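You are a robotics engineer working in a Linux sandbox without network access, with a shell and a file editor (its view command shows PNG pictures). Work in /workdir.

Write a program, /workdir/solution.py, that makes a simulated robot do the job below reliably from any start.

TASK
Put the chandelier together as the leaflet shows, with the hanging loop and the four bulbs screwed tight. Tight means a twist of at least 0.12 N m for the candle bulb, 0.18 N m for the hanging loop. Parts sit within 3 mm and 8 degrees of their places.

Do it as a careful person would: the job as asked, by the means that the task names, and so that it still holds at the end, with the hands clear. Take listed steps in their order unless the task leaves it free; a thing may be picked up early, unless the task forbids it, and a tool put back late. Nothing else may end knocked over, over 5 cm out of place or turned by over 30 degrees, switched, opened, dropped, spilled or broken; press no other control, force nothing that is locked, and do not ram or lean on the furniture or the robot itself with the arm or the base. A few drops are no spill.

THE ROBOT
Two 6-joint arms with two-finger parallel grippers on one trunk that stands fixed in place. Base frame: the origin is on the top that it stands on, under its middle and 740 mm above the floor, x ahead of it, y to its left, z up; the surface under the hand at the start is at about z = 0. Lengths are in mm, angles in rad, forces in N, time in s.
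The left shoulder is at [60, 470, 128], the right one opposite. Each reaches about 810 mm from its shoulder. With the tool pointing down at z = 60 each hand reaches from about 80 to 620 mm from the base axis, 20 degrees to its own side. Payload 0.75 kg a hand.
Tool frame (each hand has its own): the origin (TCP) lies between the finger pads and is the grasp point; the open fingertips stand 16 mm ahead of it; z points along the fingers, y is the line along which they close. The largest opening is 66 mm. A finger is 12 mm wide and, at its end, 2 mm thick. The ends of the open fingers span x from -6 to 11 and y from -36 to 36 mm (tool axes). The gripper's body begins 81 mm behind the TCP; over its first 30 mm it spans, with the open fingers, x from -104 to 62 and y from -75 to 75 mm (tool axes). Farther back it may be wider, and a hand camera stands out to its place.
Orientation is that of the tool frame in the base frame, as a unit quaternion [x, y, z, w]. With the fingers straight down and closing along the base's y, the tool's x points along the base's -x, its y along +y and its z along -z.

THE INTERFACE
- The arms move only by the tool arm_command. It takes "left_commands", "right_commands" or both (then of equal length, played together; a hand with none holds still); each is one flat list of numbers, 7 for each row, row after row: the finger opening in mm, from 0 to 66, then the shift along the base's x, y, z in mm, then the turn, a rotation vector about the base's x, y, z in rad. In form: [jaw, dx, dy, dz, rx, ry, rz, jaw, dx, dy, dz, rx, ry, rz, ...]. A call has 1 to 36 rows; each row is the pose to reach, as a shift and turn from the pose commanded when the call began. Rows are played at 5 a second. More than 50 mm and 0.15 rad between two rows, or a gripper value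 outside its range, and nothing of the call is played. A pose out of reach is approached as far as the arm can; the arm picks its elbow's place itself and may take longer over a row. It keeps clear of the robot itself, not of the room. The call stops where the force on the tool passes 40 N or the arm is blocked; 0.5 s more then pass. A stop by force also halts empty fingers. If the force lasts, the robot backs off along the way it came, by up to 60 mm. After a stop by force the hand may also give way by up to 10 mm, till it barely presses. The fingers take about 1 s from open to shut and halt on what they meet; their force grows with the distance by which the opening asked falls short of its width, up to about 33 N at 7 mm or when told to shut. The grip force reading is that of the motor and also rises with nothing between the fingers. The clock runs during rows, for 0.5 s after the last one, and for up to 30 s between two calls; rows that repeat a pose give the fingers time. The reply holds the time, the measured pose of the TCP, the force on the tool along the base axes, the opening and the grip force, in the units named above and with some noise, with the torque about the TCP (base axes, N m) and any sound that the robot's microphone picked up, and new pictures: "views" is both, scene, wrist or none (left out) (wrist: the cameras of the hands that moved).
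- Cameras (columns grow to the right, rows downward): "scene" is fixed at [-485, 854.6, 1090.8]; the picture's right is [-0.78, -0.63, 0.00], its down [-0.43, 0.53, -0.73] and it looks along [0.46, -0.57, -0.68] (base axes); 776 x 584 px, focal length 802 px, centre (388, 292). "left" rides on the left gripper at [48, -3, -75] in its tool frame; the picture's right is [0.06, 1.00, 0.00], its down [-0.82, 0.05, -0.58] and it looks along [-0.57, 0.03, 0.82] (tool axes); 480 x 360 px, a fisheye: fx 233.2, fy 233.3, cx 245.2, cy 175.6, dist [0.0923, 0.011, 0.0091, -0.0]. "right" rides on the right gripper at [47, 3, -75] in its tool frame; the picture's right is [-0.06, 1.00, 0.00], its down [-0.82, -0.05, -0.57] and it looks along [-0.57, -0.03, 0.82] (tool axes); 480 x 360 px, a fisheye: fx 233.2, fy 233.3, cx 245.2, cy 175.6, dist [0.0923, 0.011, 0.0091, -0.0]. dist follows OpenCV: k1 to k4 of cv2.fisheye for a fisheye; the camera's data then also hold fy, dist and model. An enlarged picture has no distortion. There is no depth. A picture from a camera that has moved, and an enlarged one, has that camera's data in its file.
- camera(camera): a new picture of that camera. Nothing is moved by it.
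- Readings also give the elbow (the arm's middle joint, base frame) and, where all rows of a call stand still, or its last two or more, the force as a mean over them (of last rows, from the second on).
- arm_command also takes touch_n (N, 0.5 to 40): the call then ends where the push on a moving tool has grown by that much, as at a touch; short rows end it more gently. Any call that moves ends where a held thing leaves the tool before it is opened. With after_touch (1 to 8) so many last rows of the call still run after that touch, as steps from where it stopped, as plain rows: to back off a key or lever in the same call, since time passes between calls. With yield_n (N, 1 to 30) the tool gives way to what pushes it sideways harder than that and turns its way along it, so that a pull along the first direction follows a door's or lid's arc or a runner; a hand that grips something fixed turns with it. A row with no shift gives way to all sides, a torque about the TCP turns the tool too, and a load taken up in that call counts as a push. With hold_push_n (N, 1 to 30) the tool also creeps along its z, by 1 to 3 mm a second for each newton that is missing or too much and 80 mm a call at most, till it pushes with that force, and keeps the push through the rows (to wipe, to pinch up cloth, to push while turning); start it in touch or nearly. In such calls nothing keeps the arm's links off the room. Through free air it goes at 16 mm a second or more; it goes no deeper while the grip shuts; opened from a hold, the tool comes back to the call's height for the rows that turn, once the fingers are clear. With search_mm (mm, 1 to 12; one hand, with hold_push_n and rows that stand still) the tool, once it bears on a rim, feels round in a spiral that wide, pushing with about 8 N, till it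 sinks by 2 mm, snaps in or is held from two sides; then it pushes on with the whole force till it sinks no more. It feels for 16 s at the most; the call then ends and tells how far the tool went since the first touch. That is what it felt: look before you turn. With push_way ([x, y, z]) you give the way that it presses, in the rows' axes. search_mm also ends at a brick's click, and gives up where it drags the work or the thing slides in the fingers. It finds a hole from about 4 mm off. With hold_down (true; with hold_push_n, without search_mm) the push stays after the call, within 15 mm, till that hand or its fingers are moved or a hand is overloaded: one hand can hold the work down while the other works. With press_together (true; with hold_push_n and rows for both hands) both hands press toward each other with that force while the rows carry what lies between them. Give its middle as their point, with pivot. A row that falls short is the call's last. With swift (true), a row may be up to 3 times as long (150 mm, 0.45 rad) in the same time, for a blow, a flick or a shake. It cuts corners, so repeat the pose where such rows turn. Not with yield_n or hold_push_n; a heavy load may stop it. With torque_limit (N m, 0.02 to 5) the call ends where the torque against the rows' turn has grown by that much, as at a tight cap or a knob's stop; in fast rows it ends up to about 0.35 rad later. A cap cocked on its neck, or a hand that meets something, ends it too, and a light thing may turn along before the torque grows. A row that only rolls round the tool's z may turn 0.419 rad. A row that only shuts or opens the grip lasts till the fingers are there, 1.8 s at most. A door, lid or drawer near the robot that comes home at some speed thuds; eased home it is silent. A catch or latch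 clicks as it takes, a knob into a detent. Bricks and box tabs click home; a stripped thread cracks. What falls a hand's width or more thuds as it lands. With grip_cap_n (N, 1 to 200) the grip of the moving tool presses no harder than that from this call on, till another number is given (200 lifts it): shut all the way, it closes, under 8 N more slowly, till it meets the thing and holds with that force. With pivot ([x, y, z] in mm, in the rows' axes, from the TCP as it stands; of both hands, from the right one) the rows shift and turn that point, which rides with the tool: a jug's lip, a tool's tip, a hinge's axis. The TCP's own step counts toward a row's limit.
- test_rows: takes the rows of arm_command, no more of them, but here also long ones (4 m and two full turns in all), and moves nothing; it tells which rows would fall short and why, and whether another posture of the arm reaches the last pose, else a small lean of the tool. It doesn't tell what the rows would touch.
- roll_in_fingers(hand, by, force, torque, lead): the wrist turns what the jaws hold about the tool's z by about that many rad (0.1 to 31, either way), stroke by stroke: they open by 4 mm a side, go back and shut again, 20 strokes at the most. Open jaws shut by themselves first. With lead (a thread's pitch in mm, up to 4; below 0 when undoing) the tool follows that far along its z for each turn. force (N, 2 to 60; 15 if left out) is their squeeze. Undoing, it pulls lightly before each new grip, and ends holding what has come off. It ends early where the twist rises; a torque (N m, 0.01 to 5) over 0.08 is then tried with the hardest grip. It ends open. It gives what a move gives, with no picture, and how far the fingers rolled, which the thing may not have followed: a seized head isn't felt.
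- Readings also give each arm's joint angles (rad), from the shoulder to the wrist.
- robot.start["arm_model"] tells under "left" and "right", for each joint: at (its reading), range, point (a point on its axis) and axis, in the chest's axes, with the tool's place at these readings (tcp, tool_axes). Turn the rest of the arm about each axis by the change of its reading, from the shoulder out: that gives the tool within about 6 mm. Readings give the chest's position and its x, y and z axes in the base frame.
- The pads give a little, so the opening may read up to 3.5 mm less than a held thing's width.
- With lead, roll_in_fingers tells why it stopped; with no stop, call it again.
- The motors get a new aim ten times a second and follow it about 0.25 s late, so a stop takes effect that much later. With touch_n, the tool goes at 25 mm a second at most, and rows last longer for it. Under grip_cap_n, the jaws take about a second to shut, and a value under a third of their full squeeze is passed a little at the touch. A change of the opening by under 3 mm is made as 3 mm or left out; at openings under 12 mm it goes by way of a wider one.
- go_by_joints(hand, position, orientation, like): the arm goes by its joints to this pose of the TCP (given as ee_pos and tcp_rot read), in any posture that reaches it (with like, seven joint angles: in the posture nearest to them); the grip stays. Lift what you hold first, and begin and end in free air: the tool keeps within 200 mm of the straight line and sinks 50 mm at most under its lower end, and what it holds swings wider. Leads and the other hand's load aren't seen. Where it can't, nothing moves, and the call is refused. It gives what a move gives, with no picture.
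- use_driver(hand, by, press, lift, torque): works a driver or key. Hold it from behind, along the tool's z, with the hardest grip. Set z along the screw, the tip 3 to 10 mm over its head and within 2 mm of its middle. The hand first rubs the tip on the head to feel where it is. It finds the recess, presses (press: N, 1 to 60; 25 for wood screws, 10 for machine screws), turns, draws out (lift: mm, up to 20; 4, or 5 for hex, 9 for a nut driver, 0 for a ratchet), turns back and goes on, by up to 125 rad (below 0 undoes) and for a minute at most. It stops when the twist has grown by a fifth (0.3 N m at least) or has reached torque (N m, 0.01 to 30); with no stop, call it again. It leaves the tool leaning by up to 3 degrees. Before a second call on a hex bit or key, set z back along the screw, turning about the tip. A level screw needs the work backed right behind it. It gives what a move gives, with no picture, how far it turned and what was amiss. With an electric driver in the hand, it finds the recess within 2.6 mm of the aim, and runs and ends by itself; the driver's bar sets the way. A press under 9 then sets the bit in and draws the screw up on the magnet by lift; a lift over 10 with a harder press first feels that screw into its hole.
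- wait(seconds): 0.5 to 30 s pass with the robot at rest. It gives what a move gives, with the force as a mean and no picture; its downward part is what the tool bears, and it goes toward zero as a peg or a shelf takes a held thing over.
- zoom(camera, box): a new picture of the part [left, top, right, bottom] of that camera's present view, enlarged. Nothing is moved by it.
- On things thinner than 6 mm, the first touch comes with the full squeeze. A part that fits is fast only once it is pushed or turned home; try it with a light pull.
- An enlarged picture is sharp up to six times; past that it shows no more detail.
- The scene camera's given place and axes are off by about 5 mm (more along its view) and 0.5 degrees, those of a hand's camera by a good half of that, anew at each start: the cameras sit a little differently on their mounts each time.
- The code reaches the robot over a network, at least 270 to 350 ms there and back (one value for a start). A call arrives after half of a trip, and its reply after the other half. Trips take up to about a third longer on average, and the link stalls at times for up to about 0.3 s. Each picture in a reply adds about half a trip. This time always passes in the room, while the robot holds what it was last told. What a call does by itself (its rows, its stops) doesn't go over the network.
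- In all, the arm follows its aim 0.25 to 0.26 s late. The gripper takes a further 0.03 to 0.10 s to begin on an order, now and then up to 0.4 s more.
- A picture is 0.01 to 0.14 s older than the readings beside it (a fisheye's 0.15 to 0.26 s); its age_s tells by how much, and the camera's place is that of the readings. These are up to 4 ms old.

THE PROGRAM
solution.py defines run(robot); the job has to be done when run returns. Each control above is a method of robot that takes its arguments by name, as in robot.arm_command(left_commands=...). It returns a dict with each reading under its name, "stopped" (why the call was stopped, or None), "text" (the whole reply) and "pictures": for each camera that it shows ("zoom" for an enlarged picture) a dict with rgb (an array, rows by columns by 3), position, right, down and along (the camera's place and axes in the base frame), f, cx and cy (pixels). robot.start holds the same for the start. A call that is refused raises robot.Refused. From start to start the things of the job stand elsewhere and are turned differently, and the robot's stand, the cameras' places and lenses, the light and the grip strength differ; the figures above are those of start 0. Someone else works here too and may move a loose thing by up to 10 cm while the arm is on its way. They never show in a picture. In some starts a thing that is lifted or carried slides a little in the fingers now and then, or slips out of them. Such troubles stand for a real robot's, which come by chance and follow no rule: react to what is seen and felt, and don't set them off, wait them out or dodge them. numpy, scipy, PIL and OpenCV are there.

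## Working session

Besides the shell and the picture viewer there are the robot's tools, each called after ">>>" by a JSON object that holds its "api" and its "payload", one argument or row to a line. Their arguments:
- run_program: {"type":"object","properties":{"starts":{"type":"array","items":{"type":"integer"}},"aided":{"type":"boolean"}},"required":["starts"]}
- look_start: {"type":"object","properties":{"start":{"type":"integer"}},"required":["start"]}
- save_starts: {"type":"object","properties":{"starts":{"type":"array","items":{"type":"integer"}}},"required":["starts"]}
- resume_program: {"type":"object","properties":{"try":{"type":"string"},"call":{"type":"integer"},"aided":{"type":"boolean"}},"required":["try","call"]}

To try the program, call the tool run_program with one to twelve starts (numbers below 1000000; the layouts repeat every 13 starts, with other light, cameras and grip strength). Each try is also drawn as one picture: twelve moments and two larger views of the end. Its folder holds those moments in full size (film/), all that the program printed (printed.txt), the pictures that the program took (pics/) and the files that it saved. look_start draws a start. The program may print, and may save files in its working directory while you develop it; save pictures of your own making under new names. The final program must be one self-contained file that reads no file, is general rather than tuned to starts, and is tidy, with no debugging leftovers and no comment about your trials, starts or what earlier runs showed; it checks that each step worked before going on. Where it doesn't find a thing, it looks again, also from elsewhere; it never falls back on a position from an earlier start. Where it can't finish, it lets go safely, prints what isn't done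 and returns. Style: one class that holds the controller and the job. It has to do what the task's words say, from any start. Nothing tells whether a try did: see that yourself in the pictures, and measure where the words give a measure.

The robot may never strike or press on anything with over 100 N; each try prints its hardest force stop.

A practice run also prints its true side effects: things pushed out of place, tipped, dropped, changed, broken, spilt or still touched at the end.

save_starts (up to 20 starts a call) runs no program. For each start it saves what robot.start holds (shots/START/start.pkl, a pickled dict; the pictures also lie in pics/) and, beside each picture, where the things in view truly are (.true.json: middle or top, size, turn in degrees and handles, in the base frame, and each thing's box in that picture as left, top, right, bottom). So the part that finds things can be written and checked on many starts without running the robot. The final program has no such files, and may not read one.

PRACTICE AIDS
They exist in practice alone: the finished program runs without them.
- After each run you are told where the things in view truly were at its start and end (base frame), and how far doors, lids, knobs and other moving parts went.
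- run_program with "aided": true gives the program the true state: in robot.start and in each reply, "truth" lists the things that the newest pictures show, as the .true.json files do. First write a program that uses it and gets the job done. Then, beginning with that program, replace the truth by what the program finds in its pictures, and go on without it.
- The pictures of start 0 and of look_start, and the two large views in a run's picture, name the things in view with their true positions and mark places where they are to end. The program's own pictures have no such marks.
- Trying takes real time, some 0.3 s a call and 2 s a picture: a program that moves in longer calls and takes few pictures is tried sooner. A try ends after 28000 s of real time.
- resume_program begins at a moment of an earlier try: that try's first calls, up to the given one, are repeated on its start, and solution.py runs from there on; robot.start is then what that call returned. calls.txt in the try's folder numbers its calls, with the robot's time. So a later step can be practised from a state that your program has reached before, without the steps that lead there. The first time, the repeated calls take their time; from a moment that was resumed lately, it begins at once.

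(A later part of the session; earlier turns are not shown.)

```bash
cd /workdir && cat src/p3* src/p4* src/p5*
```

```text
# ---------------------------------------------------------------- Pictures

CELL = 2.0
TABLE = np.mgrid[-90:520:CELL, -600:600:CELL, 0:1][..., 0].transpose(1, 2, 0)


def above(value, limit, width):
    """A soft threshold that goes from 0 to 1 within 'width' on either side of the limit."""
    return np.clip(0.5 + (value - limit) / (2 * width), 0, 1)


def lens(data):
    """The lens of a picture, with the camera's pose as the robot reads it."""
    axes = Rotation.from_matrix(np.column_stack([data["right"], data["down"], data["along"]])).as_matrix()
    return Record(pose=pose(data["position"], axes), size=np.array(data["rgb"].shape[1::-1]),
                  focal=np.array([data["f"], data.get("fy", data["f"])], float),
                  centre=np.array([data["cx"], data["cy"]]) - 0.5,
                  bend=np.r_[data["dist"][::-1], 1] if data.get("model") == "fisheye" else None)


def project(picture, points):
    local = (np.asarray(points, float) - picture.pose[:3, 3]) @ picture.pose[:3, :3]
    if picture.bend is None:
        return local[..., :2] / np.maximum(local[..., 2:], 1e-3) * picture.focal + picture.centre
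    off = np.maximum(np.linalg.norm(local[..., :2], axis=-1, keepdims=True), 1e-9)
    angle = np.arctan2(off, local[..., 2:])
    bent = angle * np.polyval(picture.bend, np.minimum(angle, 1.4) ** 2)
    return local[..., :2] / off * bent * picture.focal + picture.centre


def ground(picture, pixels, height=0.0):
    """Where the rays of these pixels meet a level plane."""
    flat = (np.asarray(pixels, float) - picture.centre) / picture.focal
    if picture.bend is not None:
        bent = angle = np.maximum(np.linalg.norm(flat, axis=-1, keepdims=True), 1e-9)
        for _ in range(8):
            angle = bent / np.polyval(picture.bend, angle ** 2)
        flat = flat / bent * np.tan(angle)
    rays = np.concatenate([flat, np.ones_like(flat[..., :1])], -1) @ picture.pose[:3, :3].T
    return picture.pose[:3, 3] + rays * (height - picture.pose[2, 3]) / np.minimum(rays[..., 2:], -1e-3)


def inside(picture, pixels, margin=4):
    return ((pixels >= margin) & (pixels <= picture.size - 1 - margin)).all(-1)


def sample(image, pixels):
    flat = np.asarray(pixels, np.float32).reshape(-1, 2)
    block = np.resize(flat, (len(flat) // 1024 + 1, 1024, 2))
    values = cv2.remap(image, block, None, cv2.INTER_LINEAR, borderMode=cv2.BORDER_REPLICATE)
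    return values.reshape(-1, *image.shape[2:])[:len(flat)].reshape(*pixels.shape[:-1], *image.shape[2:])


def sort_colours(picture, rgb, wood):
    """Gives the picture a map of each material. Colours are taken relative to the table's wood,
    which is looked for near the colour it had before; that colour is returned."""
    rgb = np.asarray(rgb, np.float32)
    picture.tones = np.sqrt(cv2.GaussianBlur(rgb, (0, 0), 0.7) + 8) * 16
    across, down = (cv2.Sobel(picture.tones, cv2.CV_32F, *order, scale=1 / 8) for order in ((1, 0), (0, 1)))
    slopes = (across + 1j * down) ** 2
    picture.grain = slopes.sum(2) / (np.abs(slopes).sum(2) + 25)
    logs = np.log(cv2.GaussianBlur(rgb, (0, 0), 0.9) + 12)
    colour = np.dstack([logs[..., 0] - logs[..., 1], logs[..., 1] - logs[..., 2], logs[..., 1]])
    grid = np.mgrid[2:picture.size[0]:6, 2:picture.size[1]:6].reshape(2, -1).T
    x, y, _ = ground(picture, grid).T
    samples = colour[grid[:, 1], grid[:, 0]][(x > -60) & (x < 480) & (np.abs(y) < 560)]
    wood, widths = (np.array([0.19, 0.33, 5.0]), (0.12, 0.07, 0.04)) if wood is None else (wood, (0.06, 0.04))
    for width in widths:
        alike = (np.abs(samples - wood) < [width, 2 * width, 0.7]).all(1)
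        if alike.sum() > 200:
            wood = np.median(samples[alike], axis=0)
    red, yellow, light = np.moveaxis(colour - wood.astype(np.float32), -1, 0)
    pure_red, pure_yellow = red + 0.11 * light, yellow + 0.35 * light
    lit, pale = above(light, -1.15, 0.2), above(-pure_red, 0.04, 0.02) * above(red, -0.24, 0.04)
    picture.materials = {
        "black": above(-light, 0.95, 0.3) * above(-yellow, -0.8, 0.2),
        "brass": above(pure_yellow, 0.3, 0.18) * lit * above(0.06 * yellow - red, -0.17, 0.04),
        "cream": pale * lit * above(pure_yellow, -0.15, 0.05),
        "white": pale * above(light, -0.5, 0.2) * above(-pure_yellow, 0.09, 0.04),
        "teal": above(-red, 0.17, 0.08) * above(yellow - 0.3 * red, -0.36, 0.06) * above(-light, -0.05, 0.15),
        "brown": (above(pure_red - 0.04 * yellow, 0.07, 0.03) * above(light, -1.45, 0.2)
                  * above(-pure_yellow, -0.65, 0.2)),
    }
    return wood


def edge_points(picture, material, points, normals, outer):
    """Edge points with their pixels, their normals in the picture, and their 'gain': how many
    pixels each moves along that normal for a millimetre along each base axis."""
    pixels = project(picture, points)
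    slopes = np.stack([project(picture, points + 0.05 * axis) - pixels for axis in np.eye(3)], 1) / 0.05
    across = np.linalg.solve(slopes.transpose(0, 2, 1) @ slopes + 1e-9 * np.eye(2),
                             slopes.transpose(0, 2, 1) @ normals[..., None])[..., 0]
    scale = 1 / np.maximum(np.linalg.norm(across, axis=1, keepdims=True), 1e-9)
    return Record(material=material, points=points, pixels=pixels, normals=across * scale,
                  gains=normals * scale, outer=outer)


def piece_edges(picture, piece, place, hidden=None, spacing=2.5):
    """The edges of a piece at this place. Those for which hidden(points) holds are left out."""
    eye = apply(inverse(place), picture.pose[:3, 3])
    spacing *= np.linalg.norm(eye - piece.middle) / picture.focal[0]
    points, normals, outer = outline(piece, eye, spacing)
    points, normals = apply(place, points), normals @ place[:3, :3].T
    seen = np.ones(len(points), bool) if hidden is None else inside(picture, project(picture, points)) & ~hidden(points)
    edges = edge_points(picture, piece.material, points[seen], normals[seen], outer[seen])
    edges.in_view = (seen & outer).sum() / max(outer.sum(), 1)
    return edges


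def finger_edges(picture, tool, side, opening):
    corners, points, normals = apply(tool, finger_outline(side, opening)), [], []
    for start, count in ((0, 14), (2, 6), (3, 14)):
        way = corners[start + 1] - corners[start]
        points.append(corners[start] + (np.arange(count)[:, None] + 0.8) / (count + 0.6) * way)
        normals.append(side * unit(np.cross(points[-1] - picture.pose[:3, 3], way)))
    points, normals = np.vstack(points), np.vstack(normals)
    seen = inside(picture, project(picture, points))
    return edge_points(picture, "black", points[seen], normals[seen], np.ones(seen.sum(), bool))


def across_edges(image, edges, reach):
    """The image along each edge's normal, pixel by pixel, smoothed along the edge."""
    line = edges.pixels[:, None] + np.arange(-reach, reach + 1)[:, None] * edges.normals[:, None]
    aside = edges.normals[:, None, ::-1] * [1.2, -1.2]
    return sum(sample(image, line + k * aside) for k in (-1, 0, 1)) / 3


def measure(picture, edges, reach):
    """Looks for the edges up to 'reach' pixels from where they are expected. Gives the share of the
    outline that was found, and the normal equations for a twist about the edges' middle."""
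    span, rows = int(reach * 1.42) + 4, np.arange(len(edges.pixels))
    tones = across_edges(picture.tones, edges, span + 1)
    slope = np.linalg.norm(tones[:, 2:] - tones[:, :-2], axis=-1) / 2
    material = across_edges(picture.materials[edges.material], edges, span + 3)
    within, beyond = np.maximum(material[:, 1:-5], material[:, 2:-4]), (material[:, 5:-1] + material[:, 6:]) / 2
    deeper = maximum_filter1d(material, 7, axis=1, origin=3)[:, 2:-4]
    likeness = np.where(edges.outer[:, None], np.clip(np.maximum(within, 0.6 * deeper) - beyond, 0, 1),
                        0.6 * np.maximum(within, beyond))
    evidence = slope / (slope + 4) * (0.2 + 0.8 * likeness)

    steps = np.arange(-reach, reach + 0.1, 0.5 if reach < 4 else 1)
    shifts = np.stack(np.meshgrid(steps, steps), -1).reshape(-1, 2)
    part, whole = np.modf(shifts @ edges.normals.T + span)
    scores = (evidence[rows, whole.astype(int)] * (1 - part) + evidence[rows, whole.astype(int) + 1] * part).mean(1)
    shift = shifts[np.argmax(scores * (1 - 0.15 * (shifts ** 2).sum(1) / reach ** 2))]

    before, here, after = slope[:, :-2], slope[:, 1:-1], slope[:, 2:]
    offsets = np.arange(1 - span, span) + np.clip((after - before) / np.maximum(4 * here - 2 * (before + after), 1e-6),
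                                                  -0.5, 0.5)
    merit = np.where((here > before) & (here >= after), evidence[:, 1:-1], 0)
    merit = merit * np.exp(-0.35 * (offsets - (edges.normals @ shift)[:, None]) ** 2)
    offsets, merit = offsets[rows, merit.argmax(1)], merit.max(1)
    trust = np.clip((merit - 0.08) / 0.4, 0, 1) * np.where(edges.outer, 1, 0.4)
    for _ in range(3):
        weights = trust / (1 + ((offsets - edges.normals @ shift) / 0.7) ** 2)
        weighted = edges.normals.T * weights
        shift = np.linalg.solve(weighted @ edges.normals + 0.1 * np.eye(2), weighted @ offsets + 0.1 * shift)
    found = (np.abs(offsets - edges.normals @ shift) < 1.2) & (merit > 0.25)

    # All edges of a piece share errors: of its model, and of how far its colour bleeds outward.
    middle = edges.points.mean(0)
    pixel = np.linalg.norm(middle - picture.pose[:3, 3]) / picture.focal[0]
    shared = np.diag(np.r_[[0.05 + 0.12 * pixel] * 3, [0.012] * 3, 0.25 + 0.08 / pixel] ** 2)
    design = np.column_stack([edges.gains, np.cross(edges.points - middle, edges.gains), edges.outer])
    weighted = design.T * weights / 0.5 ** 2
    discount = np.linalg.inv(np.eye(7) + weighted @ design @ shared)
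    return Record(share=np.average(found, weights=1 + edges.outer), middle=middle, shift=shift,
                  matrix=(discount @ weighted @ design)[:6, :6], vector=(discount @ weighted @ offsets)[:6])


def presence(picture, piece, stance, tile=60):
    """For each pixel, how well colour and edges fit the piece with its middle there, standing in
    this stance. It is NaN where the picture cannot tell."""
    layers = picture.materials[piece.material], picture.grain.real, picture.grain.imag
    middle, scores = apply(stance, piece.middle), np.full(picture.size[::-1], np.nan, np.float32)
    for left, top in np.mgrid[:picture.size[0]:tile, :picture.size[1]:tile].reshape(2, -1).T:
        pixel = np.array([left, top]) + tile // 2
        spot = ground(picture, pixel, middle[2])
        distance = np.linalg.norm(spot - picture.pose[:3, 3])
        if not 2.5 * piece.size < distance < 2.5 * picture.focal[0]:
            continue
        half = int(1.5 * piece.size * picture.focal[0] / distance) + 10
        first, last = np.maximum([top - half, left - half], 0), np.array([top, left]) + tile + half
        window = np.s_[first[0]:last[0], first[1]:last[1]]
        scores[top:top + tile, left:left + tile] = 0
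        if (layers[0][window] > 0.4).sum() < 12:
            continue
        edges = piece_edges(picture, piece, pose(spot - middle) @ stance, spacing=1.5)
        kernels = np.zeros((3, 2 * half + 1, 2 * half + 1), np.float32)
        depth = max(1.5, 1.5 * picture.focal[0] / distance)
        weights = np.where(edges.outer, 1, 0.6)
        grain = (edges.normals @ [1, 1j]) ** 2 * weights / weights.sum()
        inward = edges.outer / edges.outer.sum()
        for layer, offset, values in ((0, -depth, inward), (0, depth, -inward), (1, 0, grain.real), (2, 0, grain.imag)):
            cells = np.round(edges.pixels - pixel + offset * edges.normals).clip(-half, half).astype(int) + half
            np.add.at(kernels[layer], (cells[:, 1], cells[:, 0]), values)
        colour, *sides = (cv2.filter2D(layer[window], -1, kernel, borderType=cv2.BORDER_CONSTANT)
                          for layer, kernel in zip(layers, kernels))
        patch = np.maximum(sum(sides), 0) * (0.3 + np.maximum(colour, 0))
        scores[top:top + tile, left:left + tile] = patch[top - first[0]:, left - first[1]:][:tile, :tile]
    return scores


def on_table(picture, image, height):
    """The image's values for the points at this height above the table; NaN where they are out of sight."""
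    points, to_tool = TABLE + height * UP, picture.mount @ inverse(picture.pose)
    pixels = project(picture, points)
    hidden = behind_fingers(apply(to_tool, points.reshape(-1, 3)), picture.mount[:3, 3], picture.opening)
    return np.where(inside(picture, pixels, 12) & ~hidden.reshape(TABLE.shape[:2]), sample(image, pixels), np.nan)


def fused(maps):
    """The mean of maps of the table, held down where few of them have a value."""
    total = sum(cv2.dilate(np.nan_to_num(scores), np.ones((3, 3))) * np.isfinite(scores) for scores in maps)
    return total / (np.isfinite(maps).sum(0) + 0.7)


def best_pose(headings, scores_for):
    """The best score on the maps of the table that scores_for(heading) gives, and the pose there."""
    best = (0, None)
    for heading in headings:
        scores = scores_for(heading)
        if scores.max() > best[0]:
            best = scores.max(), pose(TABLE.reshape(-1, 3)[scores.argmax()], turn(heading * UP))
    return best


def find_frame(picture):
    """The score and pose of the frame that best explains the picture's hub and posts."""
    maps = [np.nan_to_num(on_table(picture, presence(picture, piece, np.eye(4)), piece.middle[2]))
            for piece in PIECES["frame"][:2]]
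    hub, post = [(scores + 2 * cv2.dilate(scores, np.ones((7, 7)))) / 3 for scores in maps]

    def scores_for(heading):
        shifts = [np.round(-turn(heading * UP)[:2] @ place[:3, 3] / CELL).astype(int) for place in POSTS]
        return (2 * hub + sum(np.roll(post, shift, axis=(0, 1)) for shift in shifts)) / 6

    return best_pose(np.radians(np.arange(-45, 45, 2)), scores_for)


def find_leaflet(pictures):
    """The score and pose of the middle of the leaflet's foot, with x pointing away from the reader."""
    white = fused([on_table(picture, picture.materials["white"], 0) for picture in pictures]).astype(np.float32)
    cells = np.mgrid[-130:131, -130:131].transpose(1, 2, 0) * CELL

    def scores_for(heading):
        behind, aside = np.moveaxis(cells @ turn(heading * UP)[:2, :2], -1, 0)
        depth = np.minimum(behind, LEAFLET.width / 2 - np.abs(aside))
        kernel = np.sign(depth) * (np.abs(depth) < 15) * (behind < 60)
        return cv2.filter2D(white, -1, kernel / (kernel > 0).sum(), borderType=cv2.BORDER_CONSTANT) * (TABLE[..., 0] > 200)

    return best_pose(np.radians(np.arange(-40, 41, 2)), scores_for)
# ---------------------------------------------------------------- The robot

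OPEN, SCREW_OPENING = 66.0, 54.0
STROKE = 4.0
REACH = 580.0
HEADINGS = np.radians(np.arange(0, 360, 10))
WANDER = 0.002
SLACK = np.array([5.0, 8.0, 7.0, 1.5, 1.5, 3.0]) / 1000
SCATTER = np.array([2.5, 4.0, 3.5, 2.0, 2.0, 2.5]) / 1000
LEANS = (0.0, 0.15, 0.3, 0.4, 0.5, 0.6, -0.2, -0.35, -0.5)

# Views of the frame (distance, swing, lean) and of an arm's half of the table (x, y, swing, lean).
FRAME_VIEWS = [(400, 0, 0.3), (330, 0.8, 0.25), (300, -0.7, 0.1), (360, -0.3, 0.4), (340, 0.4, 0.1), (430, 0.3, 0.45)]
TABLE_VIEWS = [(90, 220, -0.9, -0.1), (130, 330, -1.2, -0.3), (330, 420, -0.2, -0.1), (290, 300, 0, -0.1),
               (300, 200, 0.9, 0.15)]
SIDE_VIEWS = [(distance, swing, lean) for distance in (250, 320, 400) for swing in np.linspace(-1.6, 1.6, 17)
              for lean in (0.2, 0.5, 0.8)]

# Balls (x, y, z, radius) that fill the hand, in the tool's axes; a finger's y counts from its face.
FINGER_BALLS = np.array([(0, 1.5, 13.5, 2.5), (5, 1.5, 13.5, 2.5), (-3, 3.5, 3, 4), (7, 3.5, 3, 4), (-6, 6, -10, 6),
                         (9, 6, -10, 6), (-9, 10, -30, 10), (12, 10, -30, 10), (-13, 14, -57, 15), (16, 14, -57, 15)])
HAND_BALLS = np.array([*[(x, y, -97, 17) for x in (-15, 15) for y in (-60, -30, 0, 30, 60)], (47, 0, -88, 17),
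                       (-80, 0, -108, 28), (-50, 0, -120, 25), (0, 0, -130, 38), (0, 0, -170, 35), (0, 0, -200, 35)])

# Upright cylinders (x, y, radius, bottom, top) around the robot's leaning mast, and (radius, top) of an arm's foot.
MAST = [(0, 0, 47, -50, 60), (-8, 0, 40, 60, 140), (-35, 0, 28, 140, 230), (-65, 0, 28, 230, 330), (-95, 0, 28, 330, 430)]
FOOT = [(100, 22), (62, 160)]


class Setback(Exception):
    """A step did not work."""


class Assembler:
    """The controller and the job."""

    def __init__(self, robot):
        self.robot = robot
        self.spread = np.zeros((0, 0))
        self.bodies = []
        self.arms = [self.new_arm(name) for name in ("left", "right")]
        self.frame = self.new_body("frame")
        self.parts = [self.new_body(kind) for kind, count in COUNTS.items() for _ in range(count)]
        self.loop = next(part for part in self.parts if part.kind == "loop")
        self.fixtures = MAST + [(*arm.points[1, :2], radius, -50, top) for arm in self.arms for radius, top in FOOT]
        self.leaflet = None
        self.seats = [Record(kind=kind, parent=self.frame, place=place, entry=entry, rest=rest, part=None, done=False)
                      for kind, place, entry, rest in STEPS]
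        self.read(robot.start)

    def other(self, arm):
        return self.arms[arm is self.arms[0]]

    # ------------------------------------------------------------ What is known, and how well

    def new_slot(self, deviations):
        slot = slice(len(self.spread), len(self.spread) + len(deviations))
        self.spread = np.pad(self.spread, (0, len(deviations)))
        self.spread[slot, slot] = np.diag(np.square(deviations))
        return slot

    def new_body(self, kind, parent=None, place=None, deviations=(0,) * 6):
        """A rigid thing. Its pose is relative to its parent, and None while it is not found."""
        self.bodies.append(Record(kind=kind, parent=parent, pose=place, slot=self.new_slot(deviations),
                                  seen=0, in_view=0, last=None))
        return self.bodies[-1]

    def new_arm(self, name):
        """An arm. Its errors are six lasting joint offsets, six passing ones, and its foot's shift."""
        start, used = self.robot.start, [0, 1, 3, 4, 5, 6]
        model, chest = start["arm_model"][name], np.array(start["chest position"])
        arm = Record(kind="hand", name=name, used=used, at=np.array(model["at"])[used],
                     limits=np.array(model["range"])[used], points=np.array(model["point"])[used] + chest,
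                     axes=unit(np.array(model["axis"])[used]),
                     home=pose(model["tcp"] + chest, Rotation.from_matrix(np.transpose(model["tool_axes"])).as_matrix()),
                     errors=np.zeros(15), slot=self.new_slot([0.035] * 6 + [WANDER] * 6 + [3] * 3),
                     order=OPEN, load=None, wood=None, slack=SLACK.copy(), lag=np.r_[np.zeros(12), 0.02, 0.02],
                     lag_spread=np.diag(np.r_[3, 3, 6, [0.015] * 3, 2 * SCATTER, 0.01, 0.01] ** 2))
        arm.aim, arm.joints, arm.joints_seen = arm.home, arm.at, arm.at
        self.learn_lag(arm, arm.at)
        arm.lens = lens(start["pictures"][name])
        arm.mount = inverse(arm.home) @ arm.lens.pose
        arm.camera = self.new_body("camera", arm, arm.mount, [3] * 3 + [0.006] * 3)
        return arm

    def read(self, reply):
        for arm in self.arms:
            joints = np.array(reply[arm.name + "_joint angles"])[arm.used]
            tool, jacobian, _ = forward(arm, joints)
            lever = jacobian[:3]
            arm.joints = joints + lever.T @ np.linalg.solve(lever @ lever.T + 300 ** 2 * np.eye(3),
                                                            reply[arm.name + "_ee_pos"] - tool[:3, 3])
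            arm.opening = reply[arm.name + "_gripper_width"]
        return reply

    def locate(self, body):
        """A body's pose in the base frame, and the twist that each entry of the state gives it."""
        change = np.zeros((6, len(self.spread)))
        if body is None:
            return np.eye(4), change
        if body.kind == "hand":
            tool, jacobian, _ = forward(body, body.joints + body.errors[:6] + body.errors[6:12])
            change[:, body.slot] = np.hstack([jacobian, jacobian, np.eye(6, 3)])
            return pose(body.errors[12:]) @ tool, change
        parent, parent_change = self.locate(body.parent)
        place = parent @ body.pose
        change[:, body.slot] = np.kron(np.eye(2), parent[:3, :3])
        return place, change + carry(place[:3, 3] - parent[:3, 3]) @ parent_change

    def where(self, body):
        return self.locate(body)[0]

    def known(self):
        return [body for body in [self.frame, *self.parts] if body.pose is not None]

    def correct(self, step):
        for arm in self.arms:
            arm.errors = arm.errors + step[arm.slot]
        for body in self.bodies:
            if body.pose is not None:
                body.pose = nudged(body.pose, step[body.slot])

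    def doubt(self, body, deviations):
        self.spread[body.slot, body.slot] += np.diag(np.square(deviations))

    def assume(self, body, parent, place, deviations):
        """Puts a body at a pose relative to a parent and forgets what was known of it."""
        body.parent, body.pose = parent, place
        self.spread[body.slot], self.spread[:, body.slot] = 0, 0
        self.doubt(body, deviations)

    def let_errors_wander(self, arm):
        """The passing errors of the joints fade as the arm moves, and new ones take their place."""
        moved, arm.joints_seen = np.abs(arm.joints - arm.joints_seen), arm.joints
        kept = np.exp(-moved.max() / 1.5) * (1 - 0.03 * np.minimum(moved / 0.002, 1))
        index = np.arange(6, 12) + arm.slot.start
        arm.errors[6:12] *= kept
        self.spread[index] *= kept[:, None]
        self.spread[:, index] *= kept
        self.spread[index, index] += (1 - kept ** 2) * WANDER ** 2

    # ------------------------------------------------------------ Seeing

    def take_picture(self, arm, target=None, radius=None):
        """A picture from this hand; with a target, an enlarged one of that radius around it."""
        if target is None:
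            data = self.robot.camera(camera=arm.name)["pictures"][arm.name]
        else:
            view = arm.lens
            view.pose = self.where(arm.camera)
            half = np.clip(radius * view.focal[0] / np.linalg.norm(target - view.pose[:3, 3]), 45, 175)
            middle = np.clip(project(view, target), half, view.size - half)
            data = self.robot.zoom(camera=arm.name, box=[int(v) for v in (*middle - half, *middle + half)])
            data = data["pictures"]["zoom"]
        picture = lens(data)
        arm.joints = solve(arm, picture.pose @ inverse(arm.mount), arm.joints)
        for hand in self.arms:
            self.let_errors_wander(hand)
        picture.arm, picture.joints, picture.opening, picture.maps = arm, arm.joints, arm.opening, {}
        picture.pose, picture.mount = self.where(arm.camera), arm.camera.pose
        arm.wood = sort_colours(picture, data["rgb"], arm.wood)
        return picture

    def hidden(self, picture, pieces, own, points):
        """Which of the points are hidden by the fingers, or by a piece other than their own."""
        arm, eye = picture.arm, picture.pose[:3, 3]
        to_tool = arm.camera.pose @ inverse(picture.pose)
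        hidden, rays = behind_fingers(apply(to_tool, points), apply(to_tool, eye), arm.opening), unit(points - eye)
        for entry in pieces:
            if entry is not own:
                near = ~hidden & (np.linalg.norm(np.cross(rays, entry.middle - eye), axis=1) < entry.piece.size)
                if near.any():
                    hidden[near] = hides(entry.piece, apply(entry.back, points[near]), apply(entry.back, eye))
        return hidden

    def pieces_in_view(self, picture):
        other, pieces = self.other(picture.arm), []
        fingers = [Record(**{**vars(FINGER_CONE), "place": pose((2.5, side * (other.opening / 2 + 2), 17),
                                                                turn([np.pi + 0.2 * side, 0, 0]))}) for side in (-1, 1)]
        for body in [*self.known(), other]:
            whole, change = self.locate(body)
            for piece in PIECES.get(body.kind, fingers):
                place = whole @ piece.place
                middle = apply(place, piece.middle)
                depth = (middle - picture.pose[:3, 3]) @ picture.pose[:3, 2]
                if depth > 10 and inside(picture, project(picture, middle), -piece.size * picture.focal[0] / depth):
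                    pieces.append(Record(body=body, piece=piece, place=place, back=inverse(place), middle=middle,
                                         origin=whole[:3, 3], change=change))
        return pieces

    def observe(self, picture, spread, reach):
        """Measures each piece that should be in the picture, as far around as its place is in doubt."""
        arm = picture.arm
        picture.pose, camera_change = self.locate(arm.camera)
        eye, pieces = picture.pose[:3, 3], self.pieces_in_view(picture)
        wanted = [(entry.body, entry.origin, entry.change,
                   piece_edges(picture, entry.piece, entry.place, lambda p: self.hidden(picture, pieces, entry, p)))
                  for entry in pieces if entry.piece.material]
        if arm.load is None:
            tool, change = self.locate(arm)
            wanted += [(arm, tool[:3, 3], change, finger_edges(picture, tool, side, arm.opening)) for side in (-1, 1)]
        fits = []
        for body, origin, change, edges in wanted:
            if edges.outer.sum() >= 8:
                middle = edges.points.mean(0)
                link = carry(middle - origin) @ change - carry(middle - eye) @ camera_change
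                doubt = np.sqrt(((edges.gains @ link[:3] @ spread @ link[:3].T) * edges.gains).sum(1).max())
                fit = measure(picture, edges, int(np.clip(3 * doubt + 1, 2, reach)))
                fit.body, fit.link, fit.edges = body, link, edges
                fits.append(fit)
        return fits

    def weigh(self, fits, moved):
        """The step of the state that best agrees with the fits, leaving odd ones aside, and the
        spread after it. 'moved' is how far the state has already gone for this picture."""
        step = np.zeros(len(moved))
        for tolerance in (600, 150, 40, 10):
            matrix, vector = np.zeros_like(self.spread), np.zeros(len(moved))
            for fit in fits:
                rest = fit.vector - fit.matrix @ fit.link @ step
                weight = 1.0
                if step.any():
                    weight = 1 / (1 + rest @ np.linalg.solve(fit.matrix + 1e-6 * np.eye(6), rest) / tolerance)
                matrix += weight * fit.link.T @ fit.matrix @ fit.link
                vector += weight * fit.link.T @ fit.vector
            spread = np.linalg.solve(np.eye(len(moved)) + self.spread @ matrix, self.spread)
            step = spread @ (vector + matrix @ moved) - moved
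        return step, (spread + spread.T) / 2

    def match(self, picture, guess=None, reach=24):
        """Corrects the state by a picture, and notes for each body how well it was seen.
        A guess (body, pose) tells where in the picture the search is to begin."""
        moved, spread = np.zeros(len(self.spread)), self.spread
        if guess:
            (place, change), (camera, camera_change) = self.locate(guess[0]), self.locate(picture.arm.camera)
            matrix = np.diag([1, 1, 0.1, 100, 100, 2000])
            fit = Record(matrix=matrix, vector=matrix @ difference(guess[1], place),
                         link=change - carry(place[:3, 3] - camera[:3, 3]) @ camera_change)
            moved = self.weigh([fit], moved)[0]
            self.correct(moved)
        for turn_number in range(7):
            fits = self.observe(picture, spread + self.spread * 0.1 ** turn_number, max(3, reach >> turn_number))
            step, spread = self.weigh([fit for fit in fits if fit.share > 0.3], moved)
            self.correct(step)
            moved += step
            if turn_number and all(np.abs(fit.edges.gains @ fit.link[:3] @ step).max() < 0.5 for fit in fits):
                break
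        self.spread, picture.pose = spread, self.where(picture.arm.camera)
        for body in self.known():
            own = [fit for fit in fits if fit.body is body]
            counts = np.array([fit.edges.outer.sum() for fit in own])
            body.seen = counts @ [fit.share * (np.abs(fit.shift).max() < 2.5) for fit in own] / max(counts.sum(), 1)
            body.in_view = max([fit.edges.in_view for fit in own], default=0)
        return fits

    def look(self, arm, target=None, radius=None):
        picture, loop = self.take_picture(arm, target, radius), self.loop
        if target is not None and loop.pose is not None and np.linalg.norm(self.where(loop)[:3, 3] - target) < 40:
            doubt = np.sqrt(self.spread[loop.slot, loop.slot][5, 5])
            if doubt > 0.06:
                place = self.fit_ring([picture], self.where(loop), np.linspace(-4, 4, 25) * min(doubt, 0.3))
                loop.pose = inverse(self.where(loop.parent)) @ place
        self.match(picture)
        return picture
```

```bash
cd /workdir && cat src/p6* src/p7*
```

```text
    # ------------------------------------------------------------ Moving

    def readings_for(self, arm, tool, near):
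        """What the joints will read when the tool truly has this pose."""
        errors = arm.errors[:6] + arm.errors[6:12]
        return solve(arm, pose(-arm.errors[12:]) @ tool, near + errors) - errors

    def stretch(self, arm, tool):
        """The way from the shoulder to the wrist when the tool has this pose."""
        wrist = apply(tool @ inverse(arm.home), arm.points[4])
        return wrist - arm.errors[12:] - arm.points[1]

    def posture(self, arm, tool):
        """The joint readings for a pose of the tool, or None if the arm cannot take it with ease."""
        stretch = self.stretch(arm, tool)
        if np.linalg.norm(stretch) > REACH or np.linalg.norm(stretch[:2]) < 90:
            return None
        before = self.stretch(arm, arm.home)
        swing = np.arctan2(stretch[1], stretch[0]) - np.arctan2(before[1], before[0])
        joints = np.array([arm.at[0] + swing * arm.axes[0, 2], 0, 1.5, 0, 1.4, 0])
        reached, jacobian, _ = forward(arm, joints)
        joints[5] = difference(tool, reached)[3:] @ jacobian[3:, 5]
        joints = self.readings_for(arm, tool, joints)
        joints[5] = (joints[5] + np.pi) % (2 * np.pi) - np.pi
        free = (joints > arm.limits[:, 0] + 0.15).all() and (joints < arm.limits[:, 1] - 0.15).all()
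        return joints if free and abs(joints[3]) < 1.3 and joints[4] > 0.35 else None

    def lag_terms(self, arm, joints):
        """How far each joint rests from its command is linear in the arm's 'lag': an offset of the
        commanded pose, a drift of each joint, and the sag of shoulder and elbow."""
        tool, jacobian, _ = forward(arm, joints)
        offset = np.linalg.solve(jacobian, block_diag(np.eye(3), tool[:3, :3]))
        return np.hstack([offset, np.eye(6), np.diag(jacobian[2] / 500)[:, 1:3]])

    def command_for(self, arm, joints):
        return joints + self.lag_terms(arm, joints) @ arm.lag

    def learn_lag(self, arm, command):
        terms, noise = self.lag_terms(arm, arm.joints), np.diag(SCATTER ** 2)
        arm.lag_spread[6:12, 6:12] += 0.5 * noise
        gain = arm.lag_spread @ terms.T @ np.linalg.inv(terms @ arm.lag_spread @ terms.T + noise)
        arm.lag = arm.lag + gain @ (command - self.command_for(arm, arm.joints))
        arm.lag_spread -= gain @ terms @ arm.lag_spread

    def rows(self, arm, aims):
        return {arm.name + "_commands": [float(v) for aim in aims for v in (arm.order, *difference(aim, arm.aim))]}

    def allowed(self, arm, tools):
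        """Whether the robot would take these poses one after the other without coming near itself."""
        joints = [self.posture(arm, tool) for tool in tools]
        if any(angles is None for angles in joints):
            return False
        aims = [forward(arm, self.command_for(arm, angles))[0] for angles in joints]
        return "short" not in self.robot.test_rows(**self.rows(arm, aims))["text"]

    def send(self, arm, aims, **options):
        """Plays a row for each commanded pose, and more where the step would be too long."""
        steps = [step for start, goal in zip([arm.aim, *aims], aims) for step in line(start, goal, 45, 0.14)]
        for first in range(0, len(steps), 36):
            reply = self.read(self.robot.arm_command(**self.rows(arm, steps[first:first + 36]), **options))
            arm.aim = steps[first:first + 36][-1]
            if "out of reach" in reply["text"]:
                reply["stopped"] = "out of reach"
            if reply["stopped"]:
                arm.aim = forward(arm, self.command_for(arm, arm.joints))[0]
                arm.lag_spread[:6, :6] += np.diag(np.square([3] * 3 + [0.01] * 3))
                break
        return reply

    def drive(self, arm, tools, learn=True, **options):
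        """Takes the tool through these poses. Each joint is commanded past its friction in the way
        it goes, and at the end to the middle of that slack, where it stays put."""
        start = joints = anchor = arm.joints
        way, aims = np.zeros(6), []
        for tool in tools:
            joints = self.readings_for(arm, tool, joints)
            moving = np.abs(joints - anchor) > 0.001
            way, anchor = np.where(moving, np.sign(joints - anchor), way), np.where(moving, joints, anchor)
            command = self.command_for(arm, joints)
            aims.append(command + way * arm.slack)
        reply = self.send(arm, [forward(arm, aim)[0] for aim in [*aims, aims[-1], aims[-1], command]], **options)
        short = joints - arm.joints
        if learn and not reply["stopped"] and np.abs(short).max() < 0.06:
            self.learn_lag(arm, command)
            if np.abs(joints - start).max() < 0.08:
                arm.slack = np.clip(arm.slack + 0.2 * way * short, 0.4 * SLACK, 2 * SLACK)
        return reply

    def slide(self, arm, goal, step=12):
        """Moves the tool along a straight line."""
        self.move(arm, line(self.where(arm), goal, step))

    def press(self, arm, goal, step, **options):
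        """Moves the tool along a straight line on which it may meet something."""
        return self.drive(arm, line(self.where(arm), goal, step), learn=False, **options)

    def tip(self, arm):
        """The point that has to be placed exactly, in the tool's axes: the foot of the load, or the TCP."""
        return np.zeros(3) if arm.load is None else arm.load.pose[:3, 3]

    def fine_line(self, arm, way):
        """Poses that shift the tip a short way by the shoulder and the wrist alone. The waist and
        the elbow, whose friction would throw it aside, stay put."""
        tool, change = self.locate(arm)
        joints = change[:, arm.slot][:, [1, 3, 4]]
        angles = np.linalg.solve((carry(tool[:3, :3] @ self.tip(arm)) @ joints)[:3], way)
        return line(tool, nudged(tool, joints @ angles), 1.5)

    def settle(self, arm, goal, tolerance):
        """Brings the tool to rest at a pose, with its tip within the tolerance sideways."""
        for _ in range(7):
            tool = self.where(arm)
            way, tilt = apply(goal, self.tip(arm)) - apply(tool, self.tip(arm)), np.linalg.norm(difference(goal, tool)[3:])
            way[2] *= abs(way[2]) > 1.8
            if np.linalg.norm(way) < tolerance and tilt < 0.035:
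                break
            self.move(arm, self.fine_line(arm, way) if np.linalg.norm(way) < 4 and tilt < 0.025 else line(tool, goal, 12))

    def sink(self, arm, point, enough):
        """Lowers the tip toward a point, till it is less than 'enough' above it. Where friction
        keeps it short, a little more is asked for."""
        for extra in (0, 2.5, 5):
            way = point - apply(self.where(arm), self.tip(arm))
            if way[2] > -enough:
                break
            self.drive(arm, self.fine_line(arm, way - extra * UP), learn=False)

    def set_fingers(self, arm, opening, force=None, rows=6):
        arm.order = opening
        return self.send(arm, [arm.aim] * rows, **({"grip_cap_n": force} if force else {}))

    def obstacles(self, without=()):
        """Upright cylinders (x, y, radius, bottom, top) around all that stands on the table."""
        cylinders = list(self.fixtures)
        for body in self.known():
            if not any(body is other or body.parent is other for other in without):
                whole = self.where(body)
                for piece in PIECES[body.kind]:
                    rims = apply(whole @ piece.place, piece.rims)
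                    middle = rims.mean(0)
                    radius = np.linalg.norm((rims - middle)[:, :2], axis=1).max()
                    cylinders.append((*middle[:2], radius, -50, rims[:, 2].max()))
                if body is self.frame:
                    cylinders += [(*apply(whole, share * post[:3, 3])[:2], 10, -50, SHOULDER)
                                  for post in POSTS for share in (0.4, 0.6, 0.8)]
        return np.array(cylinders)

    def balls(self, tool, opening, load=None):
        """Balls (x, y, z, radius) that fill a hand at this pose, and its load."""
        fingers = FINGER_BALLS + [0, opening / 2, 0, 0]
        balls = np.vstack([fingers, fingers * [1, -1, 1, 1], HAND_BALLS])
        if load is not None:
            rims = np.vstack([apply(load.pose @ piece.place, piece.rims) for piece in PIECES[load.kind]])
            balls = np.vstack([balls, np.column_stack([rims, np.zeros(len(rims))])])
        return np.column_stack([apply(tool, balls[:, :3]), balls[:, 3]])

    def limbs(self, arm):
        """Cylinders around an arm's hand and forearm."""
        points = forward(arm, arm.joints)[2]
        forearm = np.column_stack([np.linspace(points[2], points[4], 6), np.full(6, 35)])
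        x, y, z, radius = np.vstack([self.balls(self.where(arm), arm.opening, arm.load), forearm]).T
        return np.column_stack([x, y, radius, z - radius, z + radius])

    def room(self, points, cylinders):
        """How far each point is from the nearest cylinder, or from the leaflet."""
        aside = np.linalg.norm(points[:, None, :2] - cylinders[:, :2], axis=-1) - cylinders[:, 2]
        over = np.maximum(points[:, 2:] - cylinders[:, 4], cylinders[:, 3] - points[:, 2:])
        room = (np.hypot(np.maximum(aside, 0), np.maximum(over, 0)) + np.minimum(np.maximum(aside, over), 0)).min(1)
        if self.leaflet is None:
            return room
        along, aside, off = apply(inverse(self.leaflet @ pose(axes=turn([0, -LEAFLET.slope, 0]))), points).T
        beyond = np.maximum([-along, along - LEAFLET.length, np.abs(aside) - LEAFLET.width / 2, off], 0)
        return np.minimum(room, np.linalg.norm(beyond, axis=0))

    def gaps(self, tool, opening, cylinders, load=None):
        """How far each ball of the hand, and of its load, is from the nearest obstacle."""
        balls = self.balls(tool, opening, load)
        return self.room(balls[:, :3], cylinders) - balls[:, 3]

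    def route(self, arm, goal, joints, height):
        """Poses that rise to a height, as far as the arm reaches, cross over and sink to the goal."""
        start = self.where(arm)
        span = np.linalg.norm((goal - start)[:2, 3])
        count = int(max(span / 24, np.abs(joints - arm.joints).max() / 0.085)) + 3
        shares = (1 - np.cos(np.linspace(0, np.pi, count + 1))) / 2
        level = []
        for share in shares:
            between = arm.joints + share * (joints - arm.joints) + arm.errors[:6] + arm.errors[6:12]
            tool = pose(start[:3, 3] + share * (goal - start)[:3, 3], forward(arm, between)[0][:3, :3])
            stretch = self.stretch(arm, tool)
            room = np.sqrt(max((REACH + 10) ** 2 - stretch[:2] @ stretch[:2], 0)) - stretch[2]
            level.append(raised(tool, np.clip(height - tool[2, 3], 0, max(room, 0))))
        return line(start, level[0], 20)[:-1], level, line(level[-1], goal, 16)

    def travel(self, arm, goal, first=True, lowest=90):
        """Goes to a pose by the lowest route that keeps well clear of everything. If this arm
        comes first, the other one makes way for it."""
        joints, other, routes = self.posture(arm, goal), self.other(arm), []
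        if joints is None:
            raise Setback(f"the {arm.name} arm cannot reach {goal[:3, 3].round()}")
        first = first and other.order > 0
        cylinders = self.obstacles([arm]) if first else np.vstack([self.obstacles([arm, other]), self.limbs(other)])
        for height in range(lowest, 340, 30):
            up, across, down = self.route(arm, goal, joints, height)
            gap = min(self.gaps(tool, arm.opening, cylinders, arm.load).min() for tool in across)
            routes.append((min(round(gap), 35), -height, up + across + down))
            if gap >= 35:
                break
        route = max(routes, key=lambda entry: entry[:2])[2]
        balls, limbs = np.vstack([self.balls(tool, OPEN) for tool in route]), self.limbs(other)
        apart = np.linalg.norm(balls[:, None, :2] - limbs[:, :2], axis=-1) - limbs[:, 2] - balls[:, 3:]
        if first and apart.min() < 30:
            self.park(other)
        self.move(arm, route)

    def move(self, arm, tools, **options):
        """Drives through free air, where nothing should stop the arm."""
        reply = self.drive(arm, tools, **options)
        if reply["stopped"]:
            raise Setback(f"the {arm.name} arm was stopped: {reply['stopped']}")

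    def park(self, arm, lowest=90):
        self.travel(arm, pose((260, np.sign(arm.points[1, 1]) * 430, 240), hand_axes(0, 0)), False, lowest)

    def azimuth(self, arm, point):
        return np.arctan2(*(point - arm.points[1])[1::-1])

    def view_pose(self, arm, target, distance, swing, lean, ahead=0.4):
        """A pose of the tool from which its camera sees the target at this angle ahead of the fingers."""
        axes = hand_axes(self.azimuth(arm, target) + swing, lean)
        return pose(target - axes @ (arm.mount[:3, 3] + distance * turn([0, -ahead, 0])[:, 2]), axes)

    # ------------------------------------------------------------ Finding things

    def views(self, arm, entries):
        """Takes the hand to each of these views (target, distance, swing, lean) that it can reach."""
        for target, distance, swing, lean in entries:
            tool = self.view_pose(arm, target, distance, swing * np.sign(arm.points[1, 1]), lean)
            if self.posture(arm, tool) is not None and self.gaps(tool, OPEN, self.obstacles([arm])).min() > 20:
                self.travel(arm, tool, lowest=90 if self.leaflet is not None else 180)
                yield tool

    def find_frame_from(self, arm):
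        """Finds the frame, wherever it stands, and sees it from three sides. This also measures
        the errors of the arm. Gives the pictures that showed it."""
        pictures = []
        for distance, swing, lean in FRAME_VIEWS:
            middle = np.array([190.0, 0, 0]) if self.frame.pose is None else self.frame.pose[:3, 3]
            for _ in self.views(arm, [(middle + 60 * UP, distance, swing, lean)]):
                picture = self.take_picture(arm)
                score, place = find_frame(picture)
                if score > 0.22:
                    if self.frame.pose is None:
                        self.assume(self.frame, None, place, [40, 40, 0.3, 0.002, 0.002, 0.2])
                    quarters = round(difference(self.frame.pose, place)[5] / (np.pi / 2))
                    self.match(picture, (self.frame, place @ pose(axes=turn(quarters * np.pi / 2 * UP))))
                    pictures += [picture] * bool(self.frame.seen > 0.5)
            if len(pictures) == 3:
                break
        if len(pictures) < 2:
            raise Setback(f"the {arm.name} camera does not find the frame")
        return pictures

    def scan(self, arm, turned_by=0.0):
        """Pictures of an arm's half of the table."""
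        side = np.sign(arm.points[1, 1])
        entries = [(np.array([x, side * y, 10.0]), 330, swing + turned_by, lean) for x, y, swing, lean in TABLE_VIEWS]
        return [self.look(arm) for _ in self.views(arm, entries)]

    def survey(self):
        """Finds the frame, the leaflet and the parts."""
        pictures = []
        for arm in self.arms:
            self.park(arm, 290)
        for arm in self.arms:
            pictures += self.find_frame_from(arm) + self.scan(arm)
            self.park(arm, 180)
        for picture in pictures:
            arm = picture.arm
            tool = pose(arm.errors[12:]) @ forward(arm, picture.joints + arm.errors[:6])[0]
            picture.pose, picture.mount = tool @ arm.camera.pose, arm.camera.pose
        score, place = find_leaflet(pictures)
        self.leaflet = place if score > 0.3 else None
        self.spot(pictures)
        self.search(pictures=pictures)
        self.fixtures += [(*part.pose[:2, 3], 34, -50, 20) for part in self.loose("bulb")]

    def loose(self, kind=None):
        """The parts that are known to be on the table."""
        return [part for part in self.parts if part.pose is not None and part.parent is None and kind in (None, part.kind)]

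    def missing(self):
        return [part for part in self.parts if part.pose is None]

    def spot(self, pictures):
        """Gives the missing parts the free places where the pictures show such a part best."""
        for part in self.missing():
            piece, stance = PIECES[part.kind][0], pose(IN_RACK * UP * (part.kind == "bulb"))
            middle = apply(stance, piece.middle)
            for picture in pictures:
                if part.kind not in picture.maps:
                    picture.maps[part.kind] = on_table(picture, presence(picture, piece, stance), middle[2])
            scores = fused([picture.maps[part.kind] for picture in pictures])
            places, scores = TABLE[scores > 0.23], scores[scores > 0.23]
            free = self.room(places + middle, self.obstacles()) > GRIPS[part.kind].width / 2 - 5
            if free.any():
                place = pose(places[free][scores[free].argmax()]) @ stance
                if part.kind == "loop":
                    cell = tuple(((place[:2, 3] - TABLE[0, 0, :2]) // CELL).astype(int))
                    showing = [picture for picture in pictures if np.isfinite(picture.maps["loop"][cell])]
                    place = self.fit_ring(showing, place, HEADINGS[:18])
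                self.assume(part, None, place, [4, 4, 0.2, 0.002, 0.002, 0.15 * (part.kind == "loop")])

    def fit_ring(self, pictures, place, angles):
        """The loop's pose, turned by that one of these angles at which the pictures show its ring best."""
        ring, places = PIECES["loop"][1], [place @ pose(axes=turn(angle * UP)) for angle in angles]
        return places[np.argmax([sum(measure(picture, piece_edges(picture, ring, turned_place @ ring.place), 4).share ** 2
                                     for picture in pictures) for turned_place in places])]

    def search(self, near=None, pictures=()):
        """Looks for the missing parts, first around a place and then all over the table."""
        pictures = list(pictures)
        arms = self.arms if near is None else sorted(self.arms, key=lambda arm: np.linalg.norm(arm.points[1] - near))
        if near is not None:
            entries = [(near * [1, 1, 0], 300, swing, lean) for swing, lean in ((-0.9, -0.2), (0, -0.1), (0.9, -0.2))]
            pictures += [self.look(arms[0]) for _ in self.views(arms[0], entries)]
            self.spot(pictures)
        for turned_by in (0.5, -0.5):
            for arm in arms:
                if self.missing():
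                    pictures += self.scan(arm, turned_by)
                    self.spot(pictures)
```

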